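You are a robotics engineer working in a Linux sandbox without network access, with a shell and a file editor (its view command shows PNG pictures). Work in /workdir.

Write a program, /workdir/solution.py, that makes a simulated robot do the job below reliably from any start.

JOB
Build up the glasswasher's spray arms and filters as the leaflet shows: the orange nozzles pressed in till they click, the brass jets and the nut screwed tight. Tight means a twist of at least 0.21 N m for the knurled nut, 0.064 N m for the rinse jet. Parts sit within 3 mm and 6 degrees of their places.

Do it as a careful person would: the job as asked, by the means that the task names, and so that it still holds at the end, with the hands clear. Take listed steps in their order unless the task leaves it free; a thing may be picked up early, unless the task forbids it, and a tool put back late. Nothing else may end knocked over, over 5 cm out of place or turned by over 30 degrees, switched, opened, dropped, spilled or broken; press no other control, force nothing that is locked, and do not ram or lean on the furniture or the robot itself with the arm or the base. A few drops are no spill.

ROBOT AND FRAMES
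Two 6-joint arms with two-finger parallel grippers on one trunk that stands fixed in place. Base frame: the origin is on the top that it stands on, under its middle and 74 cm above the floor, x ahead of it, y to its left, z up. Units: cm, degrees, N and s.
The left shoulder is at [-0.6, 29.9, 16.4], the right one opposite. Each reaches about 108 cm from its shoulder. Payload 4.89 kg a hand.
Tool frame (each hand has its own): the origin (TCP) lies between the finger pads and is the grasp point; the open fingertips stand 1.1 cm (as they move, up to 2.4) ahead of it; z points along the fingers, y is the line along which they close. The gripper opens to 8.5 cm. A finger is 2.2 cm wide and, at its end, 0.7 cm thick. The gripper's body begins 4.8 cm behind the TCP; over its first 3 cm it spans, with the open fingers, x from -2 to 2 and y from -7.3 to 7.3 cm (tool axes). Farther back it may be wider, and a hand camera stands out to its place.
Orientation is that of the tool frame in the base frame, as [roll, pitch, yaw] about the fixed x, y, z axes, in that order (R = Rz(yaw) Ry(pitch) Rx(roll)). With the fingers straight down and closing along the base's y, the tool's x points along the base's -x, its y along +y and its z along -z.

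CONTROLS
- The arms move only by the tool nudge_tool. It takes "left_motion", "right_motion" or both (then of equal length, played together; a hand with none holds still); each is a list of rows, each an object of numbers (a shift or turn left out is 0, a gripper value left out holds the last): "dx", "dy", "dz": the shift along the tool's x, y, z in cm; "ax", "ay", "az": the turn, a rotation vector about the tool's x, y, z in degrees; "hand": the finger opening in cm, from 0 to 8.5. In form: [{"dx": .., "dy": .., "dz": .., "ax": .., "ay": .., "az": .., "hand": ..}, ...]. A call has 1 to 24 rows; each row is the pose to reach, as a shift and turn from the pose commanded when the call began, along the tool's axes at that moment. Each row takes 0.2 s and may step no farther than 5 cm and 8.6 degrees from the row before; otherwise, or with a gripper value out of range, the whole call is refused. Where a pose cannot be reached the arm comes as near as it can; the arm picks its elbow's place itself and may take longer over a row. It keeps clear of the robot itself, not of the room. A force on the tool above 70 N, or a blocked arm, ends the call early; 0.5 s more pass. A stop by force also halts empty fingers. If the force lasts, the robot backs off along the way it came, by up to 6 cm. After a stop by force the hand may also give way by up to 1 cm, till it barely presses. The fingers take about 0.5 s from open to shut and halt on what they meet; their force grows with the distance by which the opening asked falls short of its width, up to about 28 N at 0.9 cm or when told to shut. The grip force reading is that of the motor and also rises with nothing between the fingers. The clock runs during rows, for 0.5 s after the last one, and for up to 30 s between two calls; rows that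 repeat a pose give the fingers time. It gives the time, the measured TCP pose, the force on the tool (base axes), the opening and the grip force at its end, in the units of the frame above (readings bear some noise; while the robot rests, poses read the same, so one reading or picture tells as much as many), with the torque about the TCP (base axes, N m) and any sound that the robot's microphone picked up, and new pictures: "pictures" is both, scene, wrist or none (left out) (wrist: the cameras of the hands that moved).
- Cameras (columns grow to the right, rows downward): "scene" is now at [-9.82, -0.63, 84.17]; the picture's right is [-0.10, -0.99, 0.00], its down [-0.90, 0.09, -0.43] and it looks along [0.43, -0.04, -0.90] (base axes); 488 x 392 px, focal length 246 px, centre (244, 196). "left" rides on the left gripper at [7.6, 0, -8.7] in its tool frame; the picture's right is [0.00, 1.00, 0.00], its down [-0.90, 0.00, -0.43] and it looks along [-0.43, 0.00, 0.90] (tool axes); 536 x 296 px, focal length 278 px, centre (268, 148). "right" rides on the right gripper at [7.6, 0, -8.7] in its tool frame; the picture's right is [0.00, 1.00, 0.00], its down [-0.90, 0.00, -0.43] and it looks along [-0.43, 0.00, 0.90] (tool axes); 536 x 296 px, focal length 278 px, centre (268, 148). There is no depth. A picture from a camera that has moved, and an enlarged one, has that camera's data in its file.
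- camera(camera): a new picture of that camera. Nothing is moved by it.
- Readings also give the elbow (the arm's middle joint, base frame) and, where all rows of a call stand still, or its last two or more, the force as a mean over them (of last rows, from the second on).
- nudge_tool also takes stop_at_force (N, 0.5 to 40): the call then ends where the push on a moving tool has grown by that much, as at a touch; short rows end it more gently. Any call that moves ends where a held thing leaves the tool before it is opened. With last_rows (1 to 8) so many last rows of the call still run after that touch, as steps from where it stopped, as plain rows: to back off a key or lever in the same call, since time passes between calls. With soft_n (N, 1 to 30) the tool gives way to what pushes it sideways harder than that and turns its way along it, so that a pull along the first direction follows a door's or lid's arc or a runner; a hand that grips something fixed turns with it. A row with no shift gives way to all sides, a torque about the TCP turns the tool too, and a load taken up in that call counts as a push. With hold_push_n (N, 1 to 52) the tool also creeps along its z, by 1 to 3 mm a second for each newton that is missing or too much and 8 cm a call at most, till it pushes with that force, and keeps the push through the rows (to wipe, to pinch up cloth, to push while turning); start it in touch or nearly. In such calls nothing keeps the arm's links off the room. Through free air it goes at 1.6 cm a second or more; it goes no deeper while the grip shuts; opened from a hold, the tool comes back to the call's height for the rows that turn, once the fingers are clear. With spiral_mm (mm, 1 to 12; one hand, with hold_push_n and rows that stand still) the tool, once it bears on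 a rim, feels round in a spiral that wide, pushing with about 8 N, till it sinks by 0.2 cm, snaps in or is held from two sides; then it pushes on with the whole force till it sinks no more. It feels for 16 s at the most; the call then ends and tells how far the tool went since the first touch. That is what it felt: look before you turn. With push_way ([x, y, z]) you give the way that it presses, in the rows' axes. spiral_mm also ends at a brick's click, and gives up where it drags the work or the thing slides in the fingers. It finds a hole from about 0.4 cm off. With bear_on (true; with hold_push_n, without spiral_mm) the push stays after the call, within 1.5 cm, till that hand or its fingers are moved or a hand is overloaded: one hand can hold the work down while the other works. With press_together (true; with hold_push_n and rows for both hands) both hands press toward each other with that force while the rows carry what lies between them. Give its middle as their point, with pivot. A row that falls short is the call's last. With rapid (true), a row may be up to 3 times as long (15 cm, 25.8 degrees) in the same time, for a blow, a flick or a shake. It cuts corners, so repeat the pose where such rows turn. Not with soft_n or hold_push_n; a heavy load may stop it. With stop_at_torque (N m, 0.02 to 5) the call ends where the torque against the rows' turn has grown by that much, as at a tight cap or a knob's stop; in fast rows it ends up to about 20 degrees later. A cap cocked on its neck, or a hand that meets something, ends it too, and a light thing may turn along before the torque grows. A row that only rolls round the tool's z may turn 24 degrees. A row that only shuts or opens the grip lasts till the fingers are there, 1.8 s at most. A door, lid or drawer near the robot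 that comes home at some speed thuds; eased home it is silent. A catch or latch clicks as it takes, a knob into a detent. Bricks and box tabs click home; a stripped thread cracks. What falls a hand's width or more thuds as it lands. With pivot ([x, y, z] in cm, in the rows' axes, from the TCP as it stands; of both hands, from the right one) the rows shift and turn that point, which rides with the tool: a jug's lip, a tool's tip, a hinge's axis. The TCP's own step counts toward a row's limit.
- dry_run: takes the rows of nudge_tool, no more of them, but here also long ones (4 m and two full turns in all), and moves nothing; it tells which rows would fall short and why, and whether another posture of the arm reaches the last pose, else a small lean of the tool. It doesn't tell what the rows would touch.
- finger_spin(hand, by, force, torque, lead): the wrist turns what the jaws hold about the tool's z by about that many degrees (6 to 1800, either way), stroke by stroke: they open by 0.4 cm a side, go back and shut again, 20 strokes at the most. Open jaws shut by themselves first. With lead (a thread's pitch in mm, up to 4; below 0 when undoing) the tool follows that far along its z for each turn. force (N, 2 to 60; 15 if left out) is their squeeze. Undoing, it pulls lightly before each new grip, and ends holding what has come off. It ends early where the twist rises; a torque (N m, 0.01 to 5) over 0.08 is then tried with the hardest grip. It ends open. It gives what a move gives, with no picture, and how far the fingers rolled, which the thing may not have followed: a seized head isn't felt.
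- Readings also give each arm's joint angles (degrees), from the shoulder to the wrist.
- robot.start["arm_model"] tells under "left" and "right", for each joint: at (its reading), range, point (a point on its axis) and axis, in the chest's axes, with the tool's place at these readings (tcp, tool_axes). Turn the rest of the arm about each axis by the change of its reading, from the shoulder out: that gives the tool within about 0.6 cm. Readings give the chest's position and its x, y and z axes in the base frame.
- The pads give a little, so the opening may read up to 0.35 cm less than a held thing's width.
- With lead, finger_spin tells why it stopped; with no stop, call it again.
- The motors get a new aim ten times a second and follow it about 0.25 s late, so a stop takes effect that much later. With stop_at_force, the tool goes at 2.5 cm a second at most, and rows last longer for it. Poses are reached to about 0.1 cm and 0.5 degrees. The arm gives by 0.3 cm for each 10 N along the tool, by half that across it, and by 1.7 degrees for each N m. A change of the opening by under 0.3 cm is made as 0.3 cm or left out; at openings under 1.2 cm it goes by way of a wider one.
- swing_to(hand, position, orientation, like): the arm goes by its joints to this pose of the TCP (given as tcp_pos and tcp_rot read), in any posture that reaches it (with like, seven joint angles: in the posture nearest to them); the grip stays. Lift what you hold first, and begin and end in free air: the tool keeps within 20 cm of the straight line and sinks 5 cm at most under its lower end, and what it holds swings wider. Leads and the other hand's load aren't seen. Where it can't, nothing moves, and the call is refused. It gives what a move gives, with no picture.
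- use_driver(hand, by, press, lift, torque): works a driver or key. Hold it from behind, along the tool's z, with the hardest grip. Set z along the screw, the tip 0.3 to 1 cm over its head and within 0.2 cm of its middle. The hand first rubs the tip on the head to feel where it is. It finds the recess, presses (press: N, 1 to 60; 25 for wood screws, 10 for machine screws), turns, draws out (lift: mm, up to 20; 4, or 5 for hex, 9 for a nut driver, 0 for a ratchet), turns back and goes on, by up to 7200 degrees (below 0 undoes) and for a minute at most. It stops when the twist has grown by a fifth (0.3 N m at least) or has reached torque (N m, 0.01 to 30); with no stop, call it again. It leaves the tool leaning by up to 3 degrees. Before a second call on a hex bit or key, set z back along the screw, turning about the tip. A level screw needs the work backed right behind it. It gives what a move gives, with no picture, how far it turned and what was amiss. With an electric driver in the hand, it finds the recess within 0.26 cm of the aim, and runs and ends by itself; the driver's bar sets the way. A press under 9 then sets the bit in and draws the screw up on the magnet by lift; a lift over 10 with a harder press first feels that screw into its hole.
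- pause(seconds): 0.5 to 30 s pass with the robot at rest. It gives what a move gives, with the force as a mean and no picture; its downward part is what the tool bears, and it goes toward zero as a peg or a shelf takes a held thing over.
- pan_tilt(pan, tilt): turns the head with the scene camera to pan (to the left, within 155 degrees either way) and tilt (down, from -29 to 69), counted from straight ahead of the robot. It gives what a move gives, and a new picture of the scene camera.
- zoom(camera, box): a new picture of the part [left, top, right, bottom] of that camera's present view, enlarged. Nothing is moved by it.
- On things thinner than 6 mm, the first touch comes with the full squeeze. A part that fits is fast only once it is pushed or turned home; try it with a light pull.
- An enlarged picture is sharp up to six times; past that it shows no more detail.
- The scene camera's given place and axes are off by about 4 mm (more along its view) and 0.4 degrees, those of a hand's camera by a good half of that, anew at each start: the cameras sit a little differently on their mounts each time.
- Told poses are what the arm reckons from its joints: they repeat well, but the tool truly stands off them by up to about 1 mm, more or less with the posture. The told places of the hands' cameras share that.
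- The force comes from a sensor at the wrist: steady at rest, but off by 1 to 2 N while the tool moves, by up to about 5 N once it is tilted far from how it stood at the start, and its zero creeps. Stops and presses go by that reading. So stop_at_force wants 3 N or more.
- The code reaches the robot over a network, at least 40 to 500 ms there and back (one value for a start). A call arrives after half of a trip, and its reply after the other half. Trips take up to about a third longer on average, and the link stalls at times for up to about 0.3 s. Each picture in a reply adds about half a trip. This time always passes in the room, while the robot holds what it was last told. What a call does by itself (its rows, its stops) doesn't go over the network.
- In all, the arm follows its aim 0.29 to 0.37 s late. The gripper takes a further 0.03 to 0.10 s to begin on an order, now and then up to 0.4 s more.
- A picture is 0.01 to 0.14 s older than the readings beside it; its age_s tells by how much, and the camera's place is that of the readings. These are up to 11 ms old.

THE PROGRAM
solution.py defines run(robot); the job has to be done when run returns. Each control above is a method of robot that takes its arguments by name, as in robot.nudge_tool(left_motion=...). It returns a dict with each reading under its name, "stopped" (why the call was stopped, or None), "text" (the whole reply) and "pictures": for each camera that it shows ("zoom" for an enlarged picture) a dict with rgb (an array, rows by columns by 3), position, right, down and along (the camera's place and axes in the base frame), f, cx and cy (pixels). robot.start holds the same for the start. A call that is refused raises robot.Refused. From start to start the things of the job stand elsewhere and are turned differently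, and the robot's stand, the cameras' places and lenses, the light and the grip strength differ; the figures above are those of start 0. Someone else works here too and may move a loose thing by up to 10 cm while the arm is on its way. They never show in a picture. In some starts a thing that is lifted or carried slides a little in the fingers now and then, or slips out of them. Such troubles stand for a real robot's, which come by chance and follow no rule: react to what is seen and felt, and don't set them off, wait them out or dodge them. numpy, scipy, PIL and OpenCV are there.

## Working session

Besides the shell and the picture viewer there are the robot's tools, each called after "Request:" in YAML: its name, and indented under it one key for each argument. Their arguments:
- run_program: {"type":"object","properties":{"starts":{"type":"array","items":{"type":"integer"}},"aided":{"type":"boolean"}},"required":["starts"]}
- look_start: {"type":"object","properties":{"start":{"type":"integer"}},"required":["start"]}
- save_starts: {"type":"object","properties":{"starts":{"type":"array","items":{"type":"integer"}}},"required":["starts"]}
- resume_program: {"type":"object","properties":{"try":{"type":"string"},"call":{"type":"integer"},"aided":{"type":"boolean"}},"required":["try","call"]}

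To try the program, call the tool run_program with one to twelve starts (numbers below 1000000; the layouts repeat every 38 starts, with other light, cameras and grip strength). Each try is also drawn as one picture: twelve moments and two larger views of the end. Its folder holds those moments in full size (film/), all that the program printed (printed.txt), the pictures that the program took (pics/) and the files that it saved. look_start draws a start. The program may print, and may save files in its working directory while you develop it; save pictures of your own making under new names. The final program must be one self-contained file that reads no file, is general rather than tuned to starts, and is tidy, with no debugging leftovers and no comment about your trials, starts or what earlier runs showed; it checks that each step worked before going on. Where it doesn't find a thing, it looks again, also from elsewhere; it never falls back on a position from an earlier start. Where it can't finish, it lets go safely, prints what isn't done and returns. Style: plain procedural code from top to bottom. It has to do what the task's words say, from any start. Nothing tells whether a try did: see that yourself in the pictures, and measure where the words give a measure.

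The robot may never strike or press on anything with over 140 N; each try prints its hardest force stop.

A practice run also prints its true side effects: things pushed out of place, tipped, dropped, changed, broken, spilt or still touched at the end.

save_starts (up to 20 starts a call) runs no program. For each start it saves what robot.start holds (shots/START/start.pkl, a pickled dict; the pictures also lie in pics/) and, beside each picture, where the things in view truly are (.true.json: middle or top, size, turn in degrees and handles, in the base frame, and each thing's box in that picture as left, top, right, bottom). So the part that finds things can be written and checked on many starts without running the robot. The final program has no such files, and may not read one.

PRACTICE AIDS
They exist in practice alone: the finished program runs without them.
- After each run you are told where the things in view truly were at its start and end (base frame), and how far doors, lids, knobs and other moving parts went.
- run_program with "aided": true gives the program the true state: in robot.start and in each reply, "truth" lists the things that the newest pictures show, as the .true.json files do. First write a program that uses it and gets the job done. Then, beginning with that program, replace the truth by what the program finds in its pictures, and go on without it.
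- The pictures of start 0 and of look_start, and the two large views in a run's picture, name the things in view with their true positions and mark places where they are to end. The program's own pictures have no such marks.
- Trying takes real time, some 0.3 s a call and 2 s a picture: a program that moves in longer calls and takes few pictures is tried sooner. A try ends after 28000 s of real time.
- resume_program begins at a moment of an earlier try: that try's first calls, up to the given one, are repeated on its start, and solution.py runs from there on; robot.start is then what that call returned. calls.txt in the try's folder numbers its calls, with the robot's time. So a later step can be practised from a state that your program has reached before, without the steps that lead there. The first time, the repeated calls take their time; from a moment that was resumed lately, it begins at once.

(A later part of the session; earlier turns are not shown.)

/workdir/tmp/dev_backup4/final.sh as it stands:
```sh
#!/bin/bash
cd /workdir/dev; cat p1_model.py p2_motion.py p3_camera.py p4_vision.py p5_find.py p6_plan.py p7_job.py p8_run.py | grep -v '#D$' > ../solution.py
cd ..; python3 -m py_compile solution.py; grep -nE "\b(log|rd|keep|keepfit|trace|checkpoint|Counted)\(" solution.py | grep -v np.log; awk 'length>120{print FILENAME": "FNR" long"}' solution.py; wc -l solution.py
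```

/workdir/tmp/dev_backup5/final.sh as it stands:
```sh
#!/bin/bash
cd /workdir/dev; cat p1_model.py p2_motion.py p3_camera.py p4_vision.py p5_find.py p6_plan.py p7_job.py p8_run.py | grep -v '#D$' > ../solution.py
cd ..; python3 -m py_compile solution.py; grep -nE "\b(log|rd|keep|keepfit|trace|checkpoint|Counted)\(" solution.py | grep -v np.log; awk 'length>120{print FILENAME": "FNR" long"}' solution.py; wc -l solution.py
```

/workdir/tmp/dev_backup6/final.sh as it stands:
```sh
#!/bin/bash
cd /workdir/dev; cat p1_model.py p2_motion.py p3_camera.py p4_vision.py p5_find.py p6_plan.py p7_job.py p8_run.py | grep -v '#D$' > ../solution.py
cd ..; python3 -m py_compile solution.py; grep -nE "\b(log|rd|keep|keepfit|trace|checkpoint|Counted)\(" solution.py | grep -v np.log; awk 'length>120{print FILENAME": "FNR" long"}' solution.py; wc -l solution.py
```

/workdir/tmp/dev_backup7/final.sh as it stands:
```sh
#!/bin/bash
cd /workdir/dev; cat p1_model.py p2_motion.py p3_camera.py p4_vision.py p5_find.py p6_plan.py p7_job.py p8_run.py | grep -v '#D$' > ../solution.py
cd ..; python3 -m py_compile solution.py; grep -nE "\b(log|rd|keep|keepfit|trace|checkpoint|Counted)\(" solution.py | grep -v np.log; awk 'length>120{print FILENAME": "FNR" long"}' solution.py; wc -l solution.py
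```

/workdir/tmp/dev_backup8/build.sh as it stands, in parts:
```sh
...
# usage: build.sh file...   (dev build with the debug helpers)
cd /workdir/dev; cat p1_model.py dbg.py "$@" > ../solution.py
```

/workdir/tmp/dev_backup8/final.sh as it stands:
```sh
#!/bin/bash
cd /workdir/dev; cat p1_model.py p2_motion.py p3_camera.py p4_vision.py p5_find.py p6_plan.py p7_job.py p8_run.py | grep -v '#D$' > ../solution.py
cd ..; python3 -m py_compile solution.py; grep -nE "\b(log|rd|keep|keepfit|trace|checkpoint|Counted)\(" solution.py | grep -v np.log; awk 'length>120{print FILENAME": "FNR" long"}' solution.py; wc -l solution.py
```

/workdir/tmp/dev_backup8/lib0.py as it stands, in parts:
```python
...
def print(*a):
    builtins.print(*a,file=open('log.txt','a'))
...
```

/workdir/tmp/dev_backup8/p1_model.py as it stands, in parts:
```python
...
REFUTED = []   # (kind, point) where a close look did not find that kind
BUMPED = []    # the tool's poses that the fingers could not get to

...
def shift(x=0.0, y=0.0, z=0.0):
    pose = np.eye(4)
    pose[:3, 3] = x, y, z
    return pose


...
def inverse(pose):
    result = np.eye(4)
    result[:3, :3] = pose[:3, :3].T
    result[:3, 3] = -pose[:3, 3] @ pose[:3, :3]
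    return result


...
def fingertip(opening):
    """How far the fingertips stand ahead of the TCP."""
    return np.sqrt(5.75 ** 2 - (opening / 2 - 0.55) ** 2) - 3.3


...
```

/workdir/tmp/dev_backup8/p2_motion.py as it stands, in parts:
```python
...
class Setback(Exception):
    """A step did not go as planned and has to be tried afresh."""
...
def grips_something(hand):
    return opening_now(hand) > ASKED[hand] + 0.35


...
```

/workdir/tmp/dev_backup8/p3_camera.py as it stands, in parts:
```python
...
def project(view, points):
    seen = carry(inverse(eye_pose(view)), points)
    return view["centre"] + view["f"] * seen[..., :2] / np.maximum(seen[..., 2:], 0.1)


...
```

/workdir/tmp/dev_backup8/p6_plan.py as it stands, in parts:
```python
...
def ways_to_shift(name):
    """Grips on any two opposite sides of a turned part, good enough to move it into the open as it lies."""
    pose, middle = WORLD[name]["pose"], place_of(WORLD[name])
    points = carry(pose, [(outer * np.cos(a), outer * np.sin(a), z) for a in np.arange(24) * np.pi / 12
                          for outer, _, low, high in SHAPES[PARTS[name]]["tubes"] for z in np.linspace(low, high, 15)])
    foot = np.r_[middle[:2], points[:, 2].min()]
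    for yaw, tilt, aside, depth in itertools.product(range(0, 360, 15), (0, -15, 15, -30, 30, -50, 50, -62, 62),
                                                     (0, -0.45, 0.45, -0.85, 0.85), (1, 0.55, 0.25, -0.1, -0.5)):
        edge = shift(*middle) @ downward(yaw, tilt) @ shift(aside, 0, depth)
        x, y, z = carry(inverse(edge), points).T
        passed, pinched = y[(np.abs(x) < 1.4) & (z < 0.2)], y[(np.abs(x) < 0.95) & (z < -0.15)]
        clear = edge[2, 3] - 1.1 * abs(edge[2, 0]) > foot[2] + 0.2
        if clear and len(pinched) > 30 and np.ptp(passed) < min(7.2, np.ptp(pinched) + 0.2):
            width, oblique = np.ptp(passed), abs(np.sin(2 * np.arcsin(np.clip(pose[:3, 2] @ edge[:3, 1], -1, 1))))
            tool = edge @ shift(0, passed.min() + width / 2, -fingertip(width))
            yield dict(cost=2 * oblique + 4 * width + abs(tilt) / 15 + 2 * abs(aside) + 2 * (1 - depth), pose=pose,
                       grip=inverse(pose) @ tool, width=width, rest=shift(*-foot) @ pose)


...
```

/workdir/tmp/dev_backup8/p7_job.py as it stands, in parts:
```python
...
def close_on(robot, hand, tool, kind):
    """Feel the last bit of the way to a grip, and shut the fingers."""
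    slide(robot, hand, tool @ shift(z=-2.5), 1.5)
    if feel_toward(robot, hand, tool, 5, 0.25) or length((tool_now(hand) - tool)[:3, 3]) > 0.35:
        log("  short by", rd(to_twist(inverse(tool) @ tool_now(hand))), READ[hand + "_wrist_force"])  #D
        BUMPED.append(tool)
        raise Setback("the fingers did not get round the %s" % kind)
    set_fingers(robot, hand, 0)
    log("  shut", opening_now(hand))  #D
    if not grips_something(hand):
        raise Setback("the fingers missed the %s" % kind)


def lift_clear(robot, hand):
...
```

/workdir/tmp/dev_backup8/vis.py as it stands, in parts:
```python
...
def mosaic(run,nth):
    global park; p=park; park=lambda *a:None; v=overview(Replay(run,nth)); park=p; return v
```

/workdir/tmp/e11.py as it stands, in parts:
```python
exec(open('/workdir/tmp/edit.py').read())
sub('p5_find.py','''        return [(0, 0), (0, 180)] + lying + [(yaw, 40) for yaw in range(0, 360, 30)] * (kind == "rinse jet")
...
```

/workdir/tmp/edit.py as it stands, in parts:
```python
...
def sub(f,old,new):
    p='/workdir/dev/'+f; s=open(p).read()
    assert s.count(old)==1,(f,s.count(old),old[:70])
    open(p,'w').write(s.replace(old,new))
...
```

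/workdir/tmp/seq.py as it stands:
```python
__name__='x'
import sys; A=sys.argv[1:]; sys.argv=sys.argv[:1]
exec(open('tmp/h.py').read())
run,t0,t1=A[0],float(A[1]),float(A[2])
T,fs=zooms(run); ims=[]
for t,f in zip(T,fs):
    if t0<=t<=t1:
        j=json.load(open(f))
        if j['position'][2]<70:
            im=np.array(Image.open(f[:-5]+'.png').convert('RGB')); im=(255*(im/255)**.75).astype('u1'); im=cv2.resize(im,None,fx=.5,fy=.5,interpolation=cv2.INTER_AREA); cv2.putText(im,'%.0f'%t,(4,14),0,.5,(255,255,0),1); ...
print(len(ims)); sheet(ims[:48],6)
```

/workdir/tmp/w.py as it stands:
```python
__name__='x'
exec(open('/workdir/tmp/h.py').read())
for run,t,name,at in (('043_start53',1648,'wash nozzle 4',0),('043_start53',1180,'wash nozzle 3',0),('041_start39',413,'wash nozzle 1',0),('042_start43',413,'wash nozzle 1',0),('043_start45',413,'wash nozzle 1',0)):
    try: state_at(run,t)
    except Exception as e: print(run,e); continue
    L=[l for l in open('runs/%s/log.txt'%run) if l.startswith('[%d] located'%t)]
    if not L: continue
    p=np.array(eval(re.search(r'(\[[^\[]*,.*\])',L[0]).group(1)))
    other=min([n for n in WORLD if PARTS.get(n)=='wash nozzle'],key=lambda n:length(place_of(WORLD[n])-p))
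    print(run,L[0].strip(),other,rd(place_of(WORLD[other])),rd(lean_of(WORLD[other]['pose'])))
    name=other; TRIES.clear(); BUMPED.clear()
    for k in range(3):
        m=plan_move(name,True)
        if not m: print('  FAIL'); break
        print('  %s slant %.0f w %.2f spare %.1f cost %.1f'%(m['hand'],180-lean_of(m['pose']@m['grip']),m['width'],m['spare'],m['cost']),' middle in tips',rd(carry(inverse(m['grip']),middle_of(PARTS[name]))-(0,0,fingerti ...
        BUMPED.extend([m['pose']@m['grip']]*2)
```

```bash
cd /workdir; sed -i "s/043_start53/043_start49/g; s/('041_start39',413,'wash nozzle 1',0),//; s/,('043_start45',413,'wash nozzle 1',0)/,('043_start45',1180,'',0)/" tmp/w.py; echo BEFORE; python tmp/w.py
python - <<'E'
exec(open('/workdir/tmp/edit.py').read())
sub('p6_plan.py','''            tool = edge @ shift(0, passed.min() + width / 2, -fingertip(width))
            yield dict(cost=2 * oblique + 4 * width + abs(tilt) / 15 + 2 * abs(aside) + 2 * (1 - depth), pose=pose,
                       grip=inverse(pose) @ tool, width=width, rest=shift(*-foot) @ pose)
''','''            bulge = np.ptp(y[(np.abs(x) < 0.95) & (z < 0.2)]) - np.ptp(pinched)  # past the tips, so it may pop out
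            tool = edge @ shift(0, passed.min() + width / 2, -fingertip(width))
            yield dict(cost=2 * oblique + 4 * width + 50 * bulge + abs(tilt) / 15 + 2 * abs(aside) + 2 * (1 - depth),
                       pose=pose, grip=inverse(pose) @ tool, width=width, rest=shift(*-foot) @ pose)
''')
sub('p7_job.py','''    if not grips_something(hand):
        raise Setback("the fingers missed the %s" % kind)
''','''    if not grips_something(hand):
        BUMPED.append(tool)
        raise Setback("the fingers missed the %s" % kind)
''')
sub('p1_model.py',"BUMPED = []    # the tool's poses that the fingers could not get to","BUMPED = []    # the tool's poses that the fingers could not get to, or at which they missed")
E
echo AFTER; python tmp/w.py
```

```text
BEFORE
043_start49 [1648] located wash nozzle 4 [18.82, -16.62, 1.99] 90.0 0.92 wash nozzle 4 [18.81, -16.53, 1.99] 90.0
  left slant 15 w 1.57 spare 1.2 cost 11.2  middle in tips [0.0, -0.03, 0.5] axis [0.97, 0.03, -0.26]
  left slant 15 w 1.94 spare 1.2 cost 12.8  middle in tips [0.0, -0.13, 0.1] axis [0.92, 0.29, -0.25]
  left slant 0 w 1.94 spare 1.2 cost 13.7  middle in tips [-0.85, -0.13, -0.55] axis [0.96, 0.29, -0.0]
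043_start49 [1180] located wash nozzle 3 [18.49, -16.53, 1.99] 90.0 0.96 wash nozzle 3 [18.5, -16.46, 1.99] 90.0
  left slant 0 w 1.95 spare 1.2 cost 12.7  middle in tips [-0.85, -0.14, -0.55] axis [0.95, 0.31, -0.0]
  left slant 15 w 1.58 spare 1.2 cost 12.9  middle in tips [-0.45, -0.04, 0.5] axis [0.96, 0.05, -0.26]
  left slant 15 w 1.95 spare 1.2 cost 13.0  middle in tips [0.0, -0.14, 0.1] axis [0.92, 0.31, -0.25]
042_start43 [413] located wash nozzle 1 [11.17, -7.79, 0.8] 90.0 0.93 wash nozzle 1 [11.05, -7.78, 0.8] 90.0
  left slant 0 w 1.85 spare 1.2 cost 11.9  middle in tips [-0.45, -0.09, -0.55] axis [0.98, 0.2, -0.0]
  left slant 0 w 1.85 spare 1.2 cost 12.1  middle in tips [-0.85, -0.09, -0.55] axis [0.98, 0.2, -0.0]
  left slant 0 w 1.85 spare 1.2 cost 12.2  middle in tips [0.0, -0.09, -0.55] axis [0.98, 0.2, -0.0]
043_start45 [1180] located wash nozzle 3 [29.75, -37.32, 1.99] 90.0 0.94 wash nozzle 6 [34.26, -32.19, 1.99] 90.0
  right slant 30 w 1.60 spare 1.2 cost 5.8  middle in tips [-0.0, 0.0, 0.0] axis [0.87, 0.0, -0.5]
  right slant 50 w 1.60 spare 1.2 cost 6.5  middle in tips [-0.39, 0.0, 0.0] axis [-0.64, 0.0, -0.77]
  left slant 0 w 1.70 spare 1.2 cost 8.3  middle in tips [-0.0, -0.03, -0.55] axis [1.0, 0.08, -0.0]
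AFTER
043_start49 [1648] located wash nozzle 4 [18.82, -16.62, 1.99] 90.0 0.92 wash nozzle 4 [18.81, -16.53, 1.99] 90.0
  left slant 0 w 1.94 spare 1.2 cost 13.7  middle in tips [-0.85, -0.13, -0.55] axis [0.96, 0.29, -0.0]
  left slant 0 w 2.32 spare 1.2 cost 13.9  middle in tips [-0.45, -0.13, -0.55] axis [0.85, 0.53, -0.0]
  left slant 0 w 2.57 spare 1.2 cost 14.2  middle in tips [0.0, -0.1, -0.55] axis [0.68, 0.73, -0.0]
043_start49 [1180] located wash nozzle 3 [18.49, -16.53, 1.99] 90.0 0.96 wash nozzle 3 [18.5, -16.46, 1.99] 90.0
  left slant 0 w 1.95 spare 1.2 cost 12.7  middle in tips [-0.85, -0.14, -0.55] axis [0.95, 0.31, -0.0]
  left slant 15 w 1.95 spare 1.2 cost 13.8  middle in tips [-0.85, -0.14, -0.55] axis [0.92, 0.31, 0.25]
  left slant 0 w 2.34 spare 1.2 cost 14.1  middle in tips [-0.45, -0.13, -0.55] axis [0.84, 0.54, -0.0]
042_start43 [413] located wash nozzle 1 [11.17, -7.79, 0.8] 90.0 0.93 wash nozzle 1 [11.05, -7.78, 0.8] 90.0
  left slant 0 w 1.85 spare 1.2 cost 11.9  middle in tips [-0.45, -0.09, -0.55] axis [0.98, 0.2, -0.0]
  left slant 0 w 1.85 spare 1.2 cost 12.1  middle in tips [-0.85, -0.09, -0.55] axis [0.98, 0.2, -0.0]
  left slant 0 w 1.85 spare 1.2 cost 12.2  middle in tips [0.0, -0.09, -0.55] axis [0.98, 0.2, -0.0]
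043_start45 [1180] located wash nozzle 3 [29.75, -37.32, 1.99] 90.0 0.94 wash nozzle 6 [34.26, -32.19, 1.99] 90.0
  right slant 30 w 1.60 spare 1.2 cost 5.8  middle in tips [-0.0, 0.0, 0.0] axis [0.87, 0.0, -0.5]
  right slant 50 w 1.60 spare 1.2 cost 6.5  middle in tips [-0.39, 0.0, 0.0] axis [-0.64, 0.0, -0.77]
  left slant 0 w 1.70 spare 1.2 cost 8.3  middle in tips [-0.0, -0.03, -0.55] axis [1.0, 0.08, -0.0]
```

```bash
cd /workdir; timeout 550 python tmp/v.py 2>&1 | cut -c1-330; dev/final.sh; cp solution.py tmp/final_v4.py; diff tmp/final_v3.py tmp/final_v4.py
```

```text
tmp/case_040_start47.pkl wash nozzle 6 ways 2572 0.3s | left slant 0 w 1.6 cost 13.0 -> [31.6, -19.6, 2.2] lean 37 (4s) middle in tool [-0.85, -0.03, 0.5] | right slant 7 w 1.6 cost 3.5 -> [33.3, 11.7, 9.2] lean 0 (1s)
tmp/case_040_start48.pkl fine sieve ways 1040 0.3s | left slant 0 w 1.3 cost 7.5 -> [31.0, -33.2, 3.3] lean 111 (1s) middle in tool [-0.85, 0.01, -1.0] | right slant 61 w 1.3 cost 5.2 -> [30.0, -31.5, 1.2] lean 0 (1s) | left slant 20 w 1.3 cost 3.8 -> [28.1, 10.6, 3.4] lean 0 (2s)
tmp/case_040_start50.pkl rinse jet 2 ways 2078 0.3s FAIL 12s[(('rinse arm', 'hand', (0.0, 0.0, -12.0, 4.4)), 634), (('leaflet', 'hand', (7.9, 0.0, -10.3, 3.0)), 344), ('reach', 276), (('leaflet', 'hand', (0.0, 5.3, -5.6, 2.2)), 244), (('rinse arm', 'hand', (0.0, -1.8, -9.2, 2.7)), 242), (('leaflet', 'hand', (0.0, -5.3, -5.6, 2.2
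tmp/case_040_start53.pkl wash nozzle 6 ways 1079 0.3s | left slant 15 w 2.4 cost 17.3 -> [30.2, 21.1, 2.0] lean 90 (4s) middle in tool [0.85, 0.01, 0.1] | right slant 40 w 1.6 cost 4.4 -> [22.5, 21.0, 2.1] lean 0 (1s) | right slant 0 w 1.6 cost 1.1 -> [33.3, 11.6, 9.2] lean 0 (1s)
tmp/case_043_start53.pkl wash nozzle 6 ways 1061 0.3s | right slant 15 w 2.3 cost 24.4 -> [33.2, -24.1, 2.0] lean 90 (5s) middle in tool [0.45, -0.11, 0.1] | left slant 30 w 1.6 cost 4.9 -> [18.0, -30.0, 2.1] lean 0 (1s) | left slant 20 w 1.6 cost 2.8 -> [33.4, 11.7, 9.2] lean 0 (1s)
2113 solution.py
32c32
< BUMPED = []    # the tool's poses that the fingers could not get to
---
> BUMPED = []    # the tool's poses that the fingers could not get to, or at which they missed
736a737
> DARK = ("spacer sleeve", "knurled nut")
746c747
<     if kind in ("spacer sleeve", "knurled nut"):
---
>     if kind in DARK:
881c882
< RINGS = ("bearing ring", "spacer sleeve", "thrust washer", "knurled nut")
---
> FLAT_RINGS = ("bearing ring", "thrust washer", "knurled nut")
959c960
<     return [(0, 0)] + leaning + (lying + [(0, 180)]) * toppled
---
>     return [(0, 0)] + leaning + (lying + [(0, 180)]) * (toppled or kind == "spacer sleeve")
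1011c1012
<     """Which points lie on the table with nothing big, and no part that is in its place, before them."""
---
>     """Which points lie on the table with nothing big, no finger and no part that is in its place before them."""
1014c1015,1016
<     rays = eye_pose(view)[:3, 3] - points
---
>     eye = eye_pose(view)
>     rays = eye[:3, 3] - points
1019a1022,1025
>     if view["camera"] in SIDE:
>         shown &= -rays @ eye[:3, 1] < 0.28 * length(rays)
>         for reach in np.arange(7, 15, 0.5):
>             shown &= distances(eye[:3, 3] - reach * rays / length(rays)[:, None], packed(view["blockers"])) > 0.2
1032a1039,1046
> def brightness(view, points):
>     """How bright a picture is close round each point, as a share of how bright it is in all."""
>     image, angles = smoothed(view, 1).max(2) + 10, np.arange(12) * np.pi / 6
>     circle = 1.25 * np.c_[np.cos(angles), np.sin(angles)] @ eye_pose(view)[:3, :2].T
>     columns, rows = project(view, points[:, None] + circle).T
>     return np.median(ndimage.map_coordinates(image, (rows, columns), order=0, mode="nearest"), 0) / np.median(image)
> 
> 
1035c1049
<     factors = np.ones(len(points))
---
>     factors = 1 - 0.5 * ramp(brightness(view, points), 0.62, 0.9) if kind in DARK else np.ones(len(points))
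1044,1045c1058,1060
<     """Less than one for a ring on its rim: it hardly stays so, and many shadows look like it."""
<     return 0.78 if kind in RINGS and abs(lean_of(pose) - 90) < 30 else 1.0
---
>     """Less than one for a ring on its rim: it seldom stays so, and many shadows look like it."""
>     on_rim = abs(lean_of(pose) - 90) < 30
>     return 0.78 if on_rim and kind in FLAT_RINGS else 0.9 if on_rim and kind == "spacer sleeve" else 1.0
1166c1181
<             if match and not in_line(view, place, taken):
---
>             if match > 0.5 and not in_line(view, place, taken):
1339a1355
>             bulge = np.ptp(y[(np.abs(x) < 0.95) & (z < 0.2)]) - np.ptp(pinched)  # past the tips, so it may pop out
1341,1342c1357,1358
<             yield dict(cost=2 * oblique + 4 * width + abs(tilt) / 15 + 2 * abs(aside) + 2 * (1 - depth), pose=pose,
<                        grip=inverse(pose) @ tool, width=width, rest=shift(*-foot) @ pose)
---
>             yield dict(cost=2 * oblique + 4 * width + 50 * bulge + abs(tilt) / 15 + 2 * abs(aside) + 2 * (1 - depth),
>                        pose=pose, grip=inverse(pose) @ tool, width=width, rest=shift(*-foot) @ pose)
1468c1484
<         choices += [ways_to_hold(name, 90 if kind in RINGS else 115)] * int(lean > 125) + [ways_to_shift(name)]
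---
>         choices += [ways_to_hold(name, 90 if kind in FLAT_RINGS else 115)] * int(lean > 125) + [ways_to_shift(name)]
1676a1693
>         BUMPED.append(tool)
```

Request:
run_program:
  starts: [26,27,28,29,30,31]

```text
start 26: the program ran to its end; ended at 3310 s after 1138 calls; force stops 0; side effects: none; picture: runs/048_start26/film.png
truly, at the start (base frame, cm): sump plate middle [33.3, 1.0, 8.9], turned -90.0 degrees; filter cup middle [39.5, -30.0, 3.1], turned -90.0 degrees; fine sieve middle [36.0, -24.0, 3.3], turned -78.0 degrees; overflow pipe middle [39.5, -16.8, 5.7], turned -90.0 degrees; bearing ring middle [41.7, -36.8, 1.1], turned -1.0 degrees; wash arm middle [32.3, 23.0, 2.4], turned -1.0 degrees; spacer sleeve middle [31.7, -37.2, 1.1], turned 23.0 degrees; rinse arm middle [33.0, 29.9, 2.2], turned 176.0 degrees; thrust washer middle [50.5, -21.1, 0.5], turned -128.0 degrees; spray arm leaflet middle [56.4, 3.8, 13.3], turned -90.0 degrees; blue parts board middle [30.5, 1.0, 1.4], turned -90.0 degrees
truly, at the end (base frame, cm): sump plate middle [33.3, 1.1, 8.9], turned -90.0 degrees; filter cup middle [28.1, 10.6, 4.9], turned -30.0 degrees; fine sieve middle [28.1, 10.6, 5.5], turned -18.0 degrees; overflow pipe middle [26.6, -10.4, 7.5], turned -76.0 degrees; bearing ring middle [33.3, 1.0, 7.1], turned 17.0 degrees; wash arm middle [33.3, 1.1, 8.8], turned -90.0 degrees; spacer sleeve middle [33.2, 1.1, 11.1], turned 65.0 degrees; rinse arm middle [33.3, 1.1, 13.2], turned 177.0 degrees; thrust washer middle [33.2, 1.0, 14.6], turned 6.0 degrees; knurled nut middle [33.3, 1.1, 16.1], turned -39.0 degrees; wash nozzle middle [33.3, 5.6, 9.5], turned -133.0 degrees; wash nozzle middle [33.3, -3.4,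 9.5], turned -77.0 degrees; wash nozzle middle [33.3, 8.7, 9.5], turned 29.0 degrees; wash nozzle middle [33.3, -9.6, 9.5], turned -7.0 degrees; wash nozzle middle [33.3, 11.8, 9.4], turned -43.0 degrees; wash nozzle middle [33.3, -6.5, 9.5], turned -130.0 degrees
bearing ring: the fingers missed the bearing ring
wash nozzle 5: the wash nozzle slipped from the fingers
knurled nut: the fingers did not get round the knurled nut
knurled nut: tight at 0.36 N m
rinse jet 1: tight at 0.10 N m
rinse jet 2: tight at 0.12 N m
rinse jet 3: the rinse jet slipped from the fingers
rinse jet 3: there is no room to grip the rinse jet
rinse jet 3: there is no room to grip the rinse jet
rinse jet 3: there is no room to grip the rinse jet
rinse jet 3: there is no room to grip the rinse jet
rinse jet 3: there is no room to grip the rinse jet
rinse jet 3: there is no room to grip the rinse jet
rinse jet 3: there is no room to grip the rinse jet
rinse jet 3: there is no room to grip the rinse jet
rinse jet 3: there is no room to grip the rinse jet
rinse jet 3: there is no room to grip the rinse jet
rinse jet 3: there is no room to grip the rinse jet
Clicks heard: 6
Not done: rinse jet 3, rinse jet 4, the last check

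start 27: the program ran to its end; ended at 2951 s after 1059 calls; force stops 0; side effects: none; picture: runs/048_start27/film.png
truly, at the start (base frame, cm): sump plate middle [33.3, 1.0, 8.9], turned -90.0 degrees; filter cup middle [46.9, -24.7, 1.9], turned 66.0 degrees; fine sieve middle [27.5, -30.7, 3.3], turned -8.0 degrees; overflow pipe middle [37.1, -15.7, 5.7], turned 96.0 degrees; bearing ring middle [32.3, -18.5, 1.7], turned -90.0 degrees; wash arm middle [30.5, 21.5, 2.4], turned 0.0 degrees; spacer sleeve middle [32.8, -41.1, 1.1], turned -121.0 degrees; rinse arm middle [36.8, 30.3, 2.2], turned 177.0 degrees; knurled nut middle [11.9, -17.1, 1.0], turned -171.0 degrees; spray arm leaflet middle [56.4, 1.0, 13.3], turned -90.0 degrees; blue parts board middle [30.5, 1.0, 1.4], turned -90.0 degrees
truly, at the end (base frame, cm): sump plate middle [33.3, 1.1, 8.9], turned -90.0 degrees; filter cup middle [28.1, 10.6, 4.9], turned 125.0 degrees; fine sieve middle [28.1, 10.6, 5.5], turned 52.0 degrees; overflow pipe middle [26.6, -10.4, 7.5], turned 82.0 degrees; bearing ring middle [33.3, 1.0, 7.1], turned -76.0 degrees; wash arm middle [33.3, 1.1, 8.8], turned -90.0 degrees; spacer sleeve middle [33.3, 1.1, 11.1], turned -105.0 degrees; rinse arm middle [33.3, 1.1, 13.2], turned 180.0 degrees; thrust washer middle [33.3, 1.1, 14.6], turned 142.0 degrees; knurled nut middle [33.3, 1.1, 16.1], turned 163.0 degrees; wash nozzle middle [33.2, -6.5, 9.5], turned -113.0 degrees; wash nozzle middle [33.2, -3.4, 9.5], turned -114.0 degrees; wash nozzle middle [33.4, 11.8, 9.4], turned -20.0 degrees; wash nozzle middle [33.3, 8.7, 9.5], turned 167.0 degrees; wash nozzle middle [33.3, 5.6, 9.5], turned -78.0 degrees; rinse jet middle [22.8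, 1.1, 14.0], turned -118.0 degrees
wash nozzle 1: the wash nozzle slipped from the fingers
knurled nut: tight at 0.33 N m
rinse jet 1: tight at 0.09 N m
rinse jet 2: tight at 0.13 N m
rinse jet 3: tight at 0.09 N m
rinse jet 4: tight at 0.12 N m
knurled nut: tight at 0.34 N m
Clicks heard: 6
All parts are in their places.

start 28: the program ran to its end; ended at 3067 s after 1029 calls; force stops 0; side effects: none; picture: runs/048_start28/film.png
truly, at the start (base frame, cm): sump plate middle [33.6, 0.1, 8.9], turned 89.0 degrees; filter cup middle [33.8, -37.9, 1.9], turned 121.0 degrees; fine sieve middle [47.7, -25.3, 2.1], turned 153.0 degrees; overflow pipe middle [39.5, -16.8, 5.7], turned -90.0 degrees; wash arm middle [30.5, 21.5, 2.4], turned 0.0 degrees; spacer sleeve middle [45.6, -31.5, 1.8], turned -14.0 degrees; rinse arm middle [32.8, 36.3, 2.2], turned 3.0 degrees; knurled nut middle [13.8, -16.8, 1.0], turned 71.0 degrees; spray arm leaflet middle [56.2, 2.5, 13.3], turned -89.0 degrees; blue parts board middle [30.5, 1.0, 1.4], turned -90.0 degrees
truly, at the end (base frame, cm): sump plate middle [33.6, 0.1, 8.9], turned 89.0 degrees; filter cup middle [38.7, -9.4, 4.9], turned 151.0 degrees; fine sieve middle [38.7, -9.5, 5.5], turned 152.0 degrees; overflow pipe middle [40.3, 11.5, 7.5], turned -61.0 degrees; bearing ring middle [33.6, 0.1, 7.1], turned -147.0 degrees; wash arm middle [33.6, 0.1, 8.8], turned -91.0 degrees; spacer sleeve middle [33.6, 0.1, 11.1], turned 33.0 degrees; rinse arm middle [33.6, 0.1, 13.2], turned 0.0 degrees; thrust washer middle [33.6, 0.1, 14.6], turned -126.0 degrees; knurled nut middle [33.6, 0.1, 16.1], turned -14.0 degrees; wash nozzle middle [33.5, -10.5, 9.5], turned -164.0 degrees;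 wash nozzle middle [33.7, 7.7, 9.5], turned 45.0 degrees; wash nozzle middle [33.6, 4.6, 9.5], turned 45.0 degrees; wash nozzle middle [33.7, 10.8, 9.5], turned 147.0 degrees; wash nozzle middle [33.5, -7.4, 9.5], turned 12.0 degrees; wash nozzle middle [33.5, -4.4, 9.5], turned 70.0 degrees
knurled nut: tight at 0.27 N m
rinse jet 1: tight at 0.09 N m
rinse jet 2: tight at 0.11 N m
rinse jet 3: tight at 0.11 N m
rinse jet 4: tight at 0.15 N m
knurled nut: tight at 0.26 N m
Clicks heard: 6
All parts are in their places.

start 29: the program ran to its end; ended at 2644 s after 968 calls; force stops 0; side effects: none; picture: runs/048_start29/film.png
truly, at the start (base frame, cm): sump plate middle [33.3, 1.0, 8.9], turned -90.0 degrees; filter cup middle [32.9, -39.4, 1.9], turned -150.0 degrees; fine sieve middle [46.3, -24.4, 2.7], turned 4.0 degrees; overflow pipe middle [39.9, -20.1, 5.7], turned -34.0 degrees; bearing ring middle [32.3, -18.5, 1.7], turned -90.0 degrees; wash arm middle [30.5, 21.5, 2.4], turned 0.0 degrees; spacer sleeve middle [33.8, -31.4, 2.3], turned -128.0 degrees; rinse arm middle [37.8, 32.1, 2.2], turned 19.0 degrees; thrust washer middle [45.2, -33.3, 1.3], turned 97.0 degrees; knurled nut middle [11.2, -15.4, 1.0], turned 48.0 degrees; spray arm leaflet middle [56.4, 1.0, 13.3], turned -90.0 degrees; blue parts board middle [30.5, 1.0, 1.4], turned -90.0 degrees
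truly, at the end (base frame, cm): sump plate middle [33.3, 1.0, 8.9], turned -90.0 degrees; filter cup middle [28.1, 10.5, 4.9], turned -121.0 degrees; fine sieve middle [28.1, 10.5, 5.5], turned 94.0 degrees; overflow pipe middle [26.6, -10.5, 7.5], turned -19.0 degrees; bearing ring middle [33.3, 1.1, 7.1], turned -75.0 degrees; wash arm middle [33.3, 1.0, 8.8], turned -89.0 degrees; spacer sleeve middle [33.3, 1.0, 11.1], turned -113.0 degrees; rinse arm middle [33.3, 1.0, 13.2], turned 0.0 degrees; thrust washer middle [33.2, 1.0, 14.6], turned 149.0 degrees; knurled nut middle [33.3, 1.0, 16.1], turned -33.0 degrees; wash nozzle middle [33.3, -6.6, 9.6], turned 94.0 degrees; wash nozzle middle [33.2, 8.6, 9.4], turned -50.0 degrees; wash nozzle middle [33.3, -3.5, 9.4], turned 74.0 degrees; wash nozzle middle [33.2, 5.5, 9.5], turned -86.0 degrees; wash nozzle middle [33.2, 11.7, 9.4], turned -139.0 degrees; rinse jet middle [39.1, 1.0, 14.0], turned -159.0 degrees
knurled nut: tight at 0.30 N m
rinse jet 1: tight at 0.12 N m
rinse jet 2: tight at 0.11 N m
rinse jet 3: tight at 0.22 N m
rinse jet 4: tight at 0.12 N m
knurled nut: tight at 0.27 N m
Clicks heard: 6
All parts are in their places.

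start 30: the program ran to its end; ended at 2921 s after 997 calls; force stops 0; side effects: none; picture: runs/048_start30/film.png
truly, at the start (base frame, cm): sump plate middle [33.3, 1.0, 8.9], turned -90.0 degrees; filter cup middle [40.5, -34.7, 3.1], turned -169.0 degrees; overflow pipe middle [39.5, -16.8, 5.7], turned -90.0 degrees; bearing ring middle [39.4, -22.4, 1.7], turned -79.0 degrees; wash arm middle [30.5, 21.5, 2.4], turned 0.0 degrees; spacer sleeve middle [33.6, -38.1, 1.1], turned 167.0 degrees; rinse arm middle [30.5, 29.0, 2.2], turned 0.0 degrees; thrust washer middle [33.5, -27.6, 1.7], turned 107.0 degrees; spray arm leaflet middle [55.9, 11.0, 13.3], turned -91.0 degrees; blue parts board middle [30.5, 1.0, 1.4], turned -90.0 degrees
truly, at the end (base frame, cm): sump plate middle [33.2, 1.0, 8.9], turned -90.0 degrees; filter cup middle [28.1, 10.5, 4.9], turned -139.0 degrees; fine sieve middle [28.1, 10.4, 5.5], turned 79.0 degrees; overflow pipe middle [26.6, -10.5, 7.5], turned -104.0 degrees; bearing ring middle [33.2, 1.1, 7.1], turned -49.0 degrees; wash arm middle [33.2, 1.0, 8.8], turned -89.0 degrees; spacer sleeve middle [33.2, 1.0, 11.1], turned -163.0 degrees; rinse arm middle [33.2, 1.0, 13.2], turned 0.0 degrees; thrust washer middle [33.2, 1.1, 14.6], turned 121.0 degrees; knurled nut middle [33.2, 1.0, 16.1], turned 61.0 degrees; wash nozzle middle [33.2, 5.5, 9.5], turned -41.0 degrees; wash nozzle middle [33.3, -6.6, 9.5], turned 150.0 degrees; wash nozzle middle [33.3, -3.5, 9.5], turned 4.0 degrees; wash nozzle middle [33.1, 11.7, 9.4], turned 105.0 degrees; wash nozzle middle [33.1, 8.6, 9.5], turned 3.0 degrees; rinse jet middle [39.0, 1.0, 14.0], turned 69.0 degrees
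knurled nut: tight at 0.34 N m
rinse jet 1: tight at 0.11 N m
rinse jet 2: tight at 0.09 N m
rinse jet 3: tight at 0.09 N m
rinse jet 4: tight at 0.10 N m
knurled nut: tight at 0.27 N m
Clicks heard: 6
All parts are in their places.

start 31: the program ran to its end; ended at 2610 s after 976 calls; force stops 0; side effects: none; picture: runs/048_start31/film.png
truly, at the start (base frame, cm): sump plate middle [33.3, 1.0, 8.9], turned -90.0 degrees; fine sieve middle [46.7, -26.2, 2.1], turned -179.0 degrees; overflow pipe middle [38.4, -20.3, 5.7], turned -143.0 degrees; bearing ring middle [30.5, -30.7, 1.7], turned 3.0 degrees; wash arm middle [30.5, 21.5, 2.4], turned 0.0 degrees; spacer sleeve middle [47.7, -32.7, 1.1], turned -173.0 degrees; rinse arm middle [34.7, 30.7, 2.2], turned 16.0 degrees; thrust washer middle [37.5, -42.8, 0.5], turned -8.0 degrees; spray arm leaflet middle [56.4, 1.0, 13.3], turned -90.0 degrees; blue parts board middle [30.5, 1.0, 1.4], turned -90.0 degrees
truly, at the end (base frame, cm): sump plate middle [33.2, 1.1, 8.9], turned -90.0 degrees; filter cup middle [28.1, 10.6, 4.9], turned 0.0 degrees; fine sieve middle [28.0, 10.5, 5.5], turned -89.0 degrees; overflow pipe middle [26.5, -10.4, 7.5], turned -128.0 degrees; bearing ring middle [33.2, 1.1, 7.1], turned 45.0 degrees; wash arm middle [33.2, 1.1, 8.8], turned -90.0 degrees; spacer sleeve middle [33.2, 1.1, 11.1], turned -127.0 degrees; rinse arm middle [33.2, 1.1, 13.2], turned 0.0 degrees; thrust washer middle [33.2, 1.1, 14.6], turned 6.0 degrees; knurled nut middle [33.2, 1.1, 16.1], turned -86.0 degrees; wash nozzle middle [33.1, 11.8, 9.4], turned 52.0 degrees; wash nozzle middle [33.3, -9.6, 9.5], turned -4.0 degrees; wash nozzle middle [33.2, -3.4,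 9.5], turned 55.0 degrees; wash nozzle middle [33.2, 5.6, 9.5], turned -19.0 degrees; wash nozzle middle [33.3, -6.5, 9.5], turned 179.0 degrees; wash nozzle middle [33.1, 8.7, 9.5], turned -116.0 degrees
filter cup: the filter cup slipped from the fingers
wash arm: the wash arm has moved
knurled nut: tight at 0.36 N m
rinse jet 1: tight at 0.10 N m
rinse jet 2: tight at 0.09 N m
rinse jet 3: tight at 0.11 N m
rinse jet 4: tight at 0.10 N m
knurled nut: tight at 0.31 N m
Clicks heard: 6
All parts are in their places.
```

```bash
cd /workdir; grep -n pan_tilt runs/048_start26/calls.txt; ls runs/048_start26/film
```

```text
5:5 13.4 s pan_tilt
142:142 365.8 s pan_tilt
511:511 1364.1 s pan_tilt
751:751 2016.1 s pan_tilt
917:917 2726.1 s pan_tilt
937:937 2778.6 s pan_tilt
958:958 2834.4 s pan_tilt
977:977 2884.7 s pan_tilt
997:997 2938.5 s pan_tilt
1017:1017 2989.8 s pan_tilt
1037:1037 3040.9 s pan_tilt
1058:1058 3093.6 s pan_tilt
1078:1078 3145.0 s pan_tilt
1098:1098 3200.8 s pan_tilt
1118:1118 3251.3 s pan_tilt
00_0s.png
01_90s.png
02_232s.png
03_480s.png
04_912s.png
05_1254s.png
06_1513s.png
07_2016s.png
08_2779s.png
09_2990s.png
10_3145s.png
11_3310s.png
```

View /workdir/runs/048_start26/film.png

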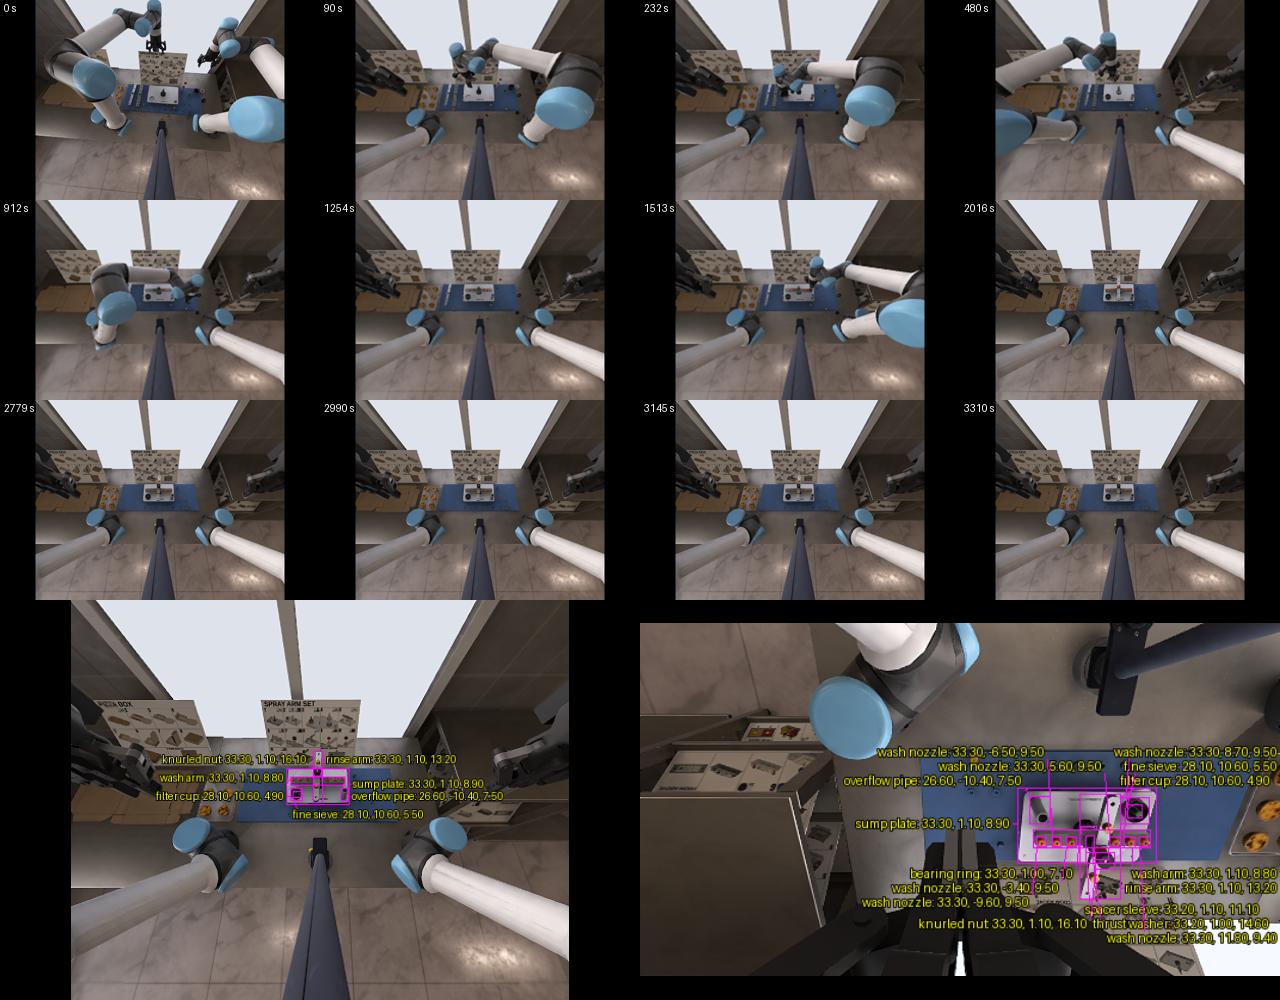

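```bash
cd /workdir; python tmp/seq.py 048_start26 2620 2900; cat > tmp/x.py <<'E'
__name__='x'
exec(open('/workdir/tmp/h.py').read())
v=mosaic('048_start26',-1); im=(255*(np.clip(v['rgb'],0,255)/255)**.7).astype('u1'); print(im.shape); 
c=project(v,(30,0,0)).astype(int); Image.fromarray(im[max(0,c[1]-420):c[1]+600,c[0]-600:c[0]+600]).save('tmp/m2.png')
E
python tmp/x.py
```

```text
9
(888, 1482, 3)
```

View /workdir/tmp/m.png

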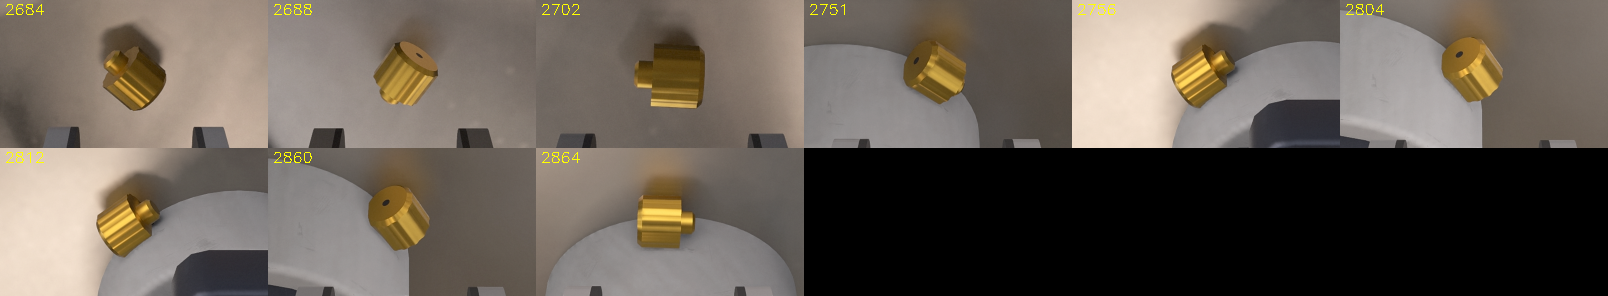

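View /workdir/tmp/m2.png

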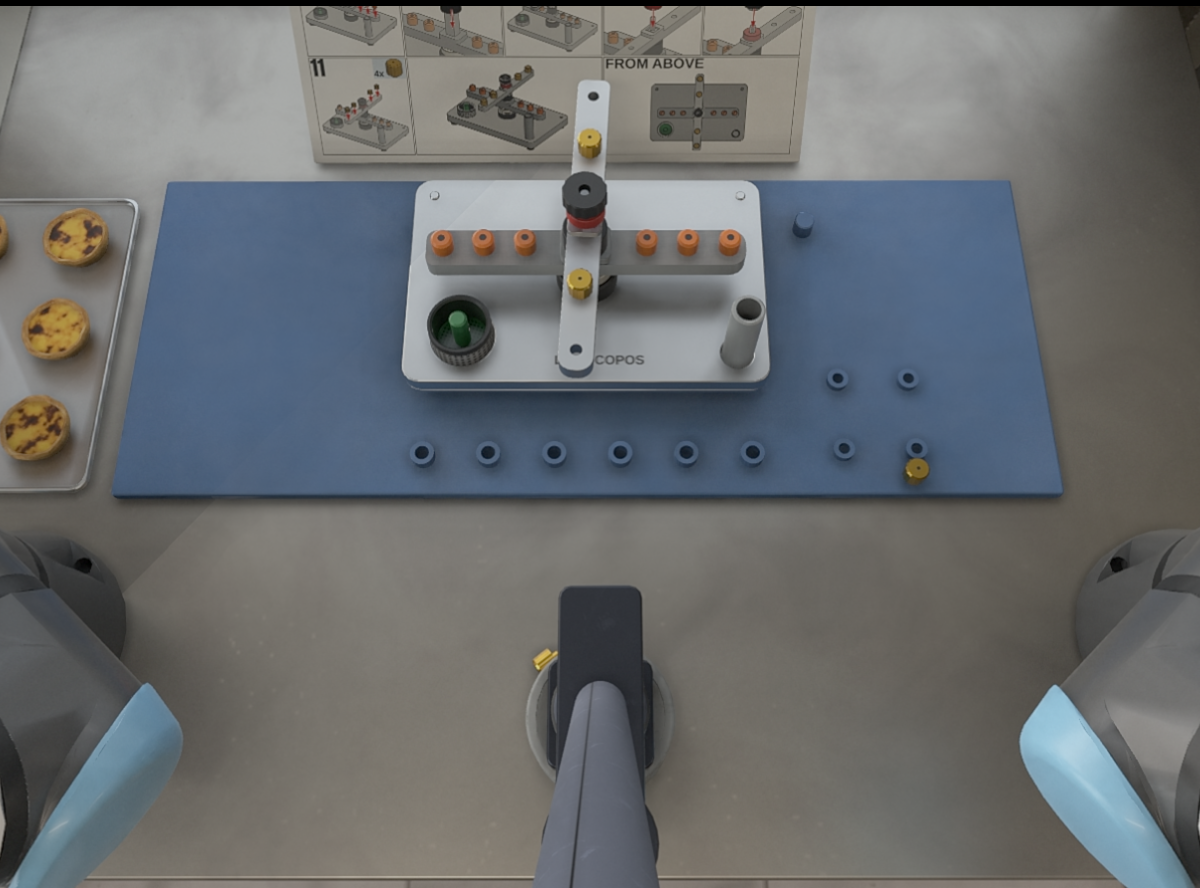

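```bash
cd /workdir; cat dev/mk.sh dev/mkm.sh dev/t11.py dev/t12.py dev/dbg.py
```

```text
#!/bin/bash
# usage: mk.sh runfile [state.pkl]
cd /workdir/dev; cat p1_model.py dbg.py p2_motion.py p3_camera.py p4_vision.py p5_find.py p6_plan.py p7_job.py $1 > ../solution.py
cd ..; if [ -n "$2" ]; then echo "STATE='$(base64 -w0 $2)'" >> solution.py; fi; python3 -m py_compile solution.py
#!/bin/bash
# usage: mkm.sh runfile clock:state.pkl ...
/workdir/dev/mk.sh $1; shift; cd /workdir; echo "STATES={}" >> solution.py
for a in "$@"; do echo "STATES[${a%%:*}]='$(base64 -w0 ${a#*:})'" >> solution.py; done


def run(robot):
    global STATE
    STATE = STATES[min(STATES, key=lambda t: abs(t - robot.start["clock"]))]
    robot = Counted(robot); restore(robot)
    for h in SIDE: resync(h); ASKED[h] = opening_now(h)
    name = next(n for n in ORDER if n not in DONE)
    WORLD.pop(name, None); TRIES[name] = 1
    free_hands(robot); SURVEYS[:] = [overview(robot)]; survey_again(robot)
    log("RESULT", persist(robot, name, fit_part, name), TRIES)
def print(*a): pass


_swing = swing
RNG, DROPS = [], {}
def swing(robot, hand, goal):
    if hand in HELD and FRESH[0]:
        FRESH[0] = False
        name = HELD[hand][0]
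        if RNG[0].random() < (0.3 if DROPS.get(name, 0) < 1 else 0):
            DROPS[name] = DROPS.get(name, 0) + 1
            poses = swing_poses(hand, goal)
            k = int((len(poses) - 3) * RNG[0].uniform(0.1, 0.9)) + 1
            follow(robot, hand, line(AIM[hand], poses[0]) + poses[1:k])
            log("DROP", name, rd((tool_now(hand) @ HELD[hand][1])[:3, 3], 1), CALLS[0])
            held = HELD.pop(hand)
            send(robot, hand, poses[k:k + 3], min(8.5, opening_now(hand) + 0.8))
            send(robot, hand, [AIM[hand]] * 3, 0)
            HELD[hand] = held
            send(robot, hand, [AIM[hand]])
    _swing(robot, hand, goal)
FRESH = [False]
_pick_up = pick_up
def pick_up(robot, name, move):
    FRESH[0] = True
    _pick_up(robot, name, move)
def persist(robot, name, step, *arguments):
    upset = False
    for _ in range(5):
        if READ["clock"] > 5500 and name != "plate": return False
        try:
            if upset:
                recover(robot, name) if "plate" in WORLD and name != "plate" else free_hands(robot)
                upset = False
            step(robot, *arguments)
            return True
        except (Setback, robot.Refused, LookupError, ValueError) as setback:
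            log("SETBACK", name, setback, "" if isinstance(setback, Setback) else __import__("traceback").format_exc())
            TRIES[name], upset = TRIES.get(name, 0) + 1, True
            if "nowhere" in str(setback): break
    return False
def run(robot):
    robot = Counted(robot)
    RNG.append(np.random.default_rng(int(np.sum(robot.start["pictures"]["scene"]["rgb"]))))
    begin(robot)
    going = persist(robot, "plate", first_survey)
    checkpoint("survey")
    for name in ORDER:
        if going and not persist(robot, name, fit_part, name):
            log("STUCK", name); going = "nozzle" in name or "jet" in name
            persist(robot, "plate", free_hands); WORLD.pop(name, None)
    persist(robot, "plate", finish)
    log("END", [n for n in ORDER if n not in DONE], TRIES)
def print(*a): pass
import builtins, pickle, time, json
def log(*a):
    builtins.print('[%.0f]'%READ.get('clock',0),*a,file=open('log.txt','a'))
def rd(x,n=2): return np.round(np.asarray(x,float),n).tolist()
def trace(hand,poses,opening,options,reply):
    ex=[l for l in extra(reply) if 'the commanded pose now lies' not in l]
    if ex or (reply['stopped'] and 'as much as was asked' not in reply['stopped']): log('   send',hand,len(poses),opening,options,'|',(reply['stopped'] or '')[:90],ex)
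def keep(name,obj):
    def small(o):
        if isinstance(o,dict): return {k:(np.clip(v,0,255).astype('u1') if k=='rgb' and o.get('camera')!='scene' else v.astype('f2') if k=='rgb' else small(v)) for k,v in o.items() if k not in('cache',)}
        if isinstance(o,list): return [small(v) for v in o]
        return o
    pickle.dump(small(obj),open(name+'.pkl','wb'))
STATE=None; CALLS=[0]; TRUTH={}
class Counted:
    def __init__(s,r): s.r=r; s.start=r.start; s.Refused=r.Refused
    def __getattr__(s,n):
        def call(**k):
            CALLS[0]+=1; out=getattr(s.r,n)(**k)
            if 'truth' in out: TRUTH['now']=out['truth']
            if n in('finger_spin',): log('   ',n,k,extra(out))
            return out
        return call
def extra(reply): return [l for l in reply['text'].split('\n') if not l.startswith(('left_','right_','chest','head','clock','left joints','right joints'))]
def checkpoint(tag):
    log('== CHECKPOINT',CALLS[0],tag)
    wide={h:dict(v,rgb=np.zeros(v['rgb'].shape[:2]+(0,),'f4'),cache={}) for h,v in FIRST.items() if h!='scene'}
    if tag=='survey': pass
    pickle.dump(dict(WORLD=WORLD,LENS=LENS,AIM=AIM,HELD=HELD,TRIES=TRIES,SEATED=SEATED,DONE=DONE,ASKED=ASKED,wide=wide,calls=CALLS[0],READ={k:v for k,v in READ.items() if k.startswith(('left','right'))}),open('state_%d.pkl'%CALLS[0],'wb'))
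def restore(robot):
    if STATE is None: return False
    import base64; S=pickle.loads(base64.b64decode(STATE))
    if isinstance(S['SEATED'],set): S['DONE']=set(S['SEATED']); S['SEATED']={n:shift() for n in S['SEATED']}; S['ASKED']={h:0. if h in S['HELD'] else 8.5 for h in SIDE}
    for k in('WORLD','LENS','AIM','HELD','TRIES','READ','SEATED','DONE','ASKED'): globals()[k].update(S[k])
    note(robot.start); FIRST.update(S['wide']); CALLS[0]=S['calls']; return True
def truth_of(kind,near):
    T=[t for t in TRUTH.get('now',[]) if t['name']==kind]
    if not T: return None
    t=min(T,key=lambda t:length(t['centre']-near)); return t['centre'],t['tilt'],t['yaw']
def keepfit(views,kind,pose,spread,reach,blockers,best):
    if best[1]<.7 and 'clock' in READ: keep('fit_%04d'%READ['clock'],dict(views=views,kind=kind,pose=pose,spread=spread,reach=reach,blockers=blockers,best=best[0],lens=LENS))
```

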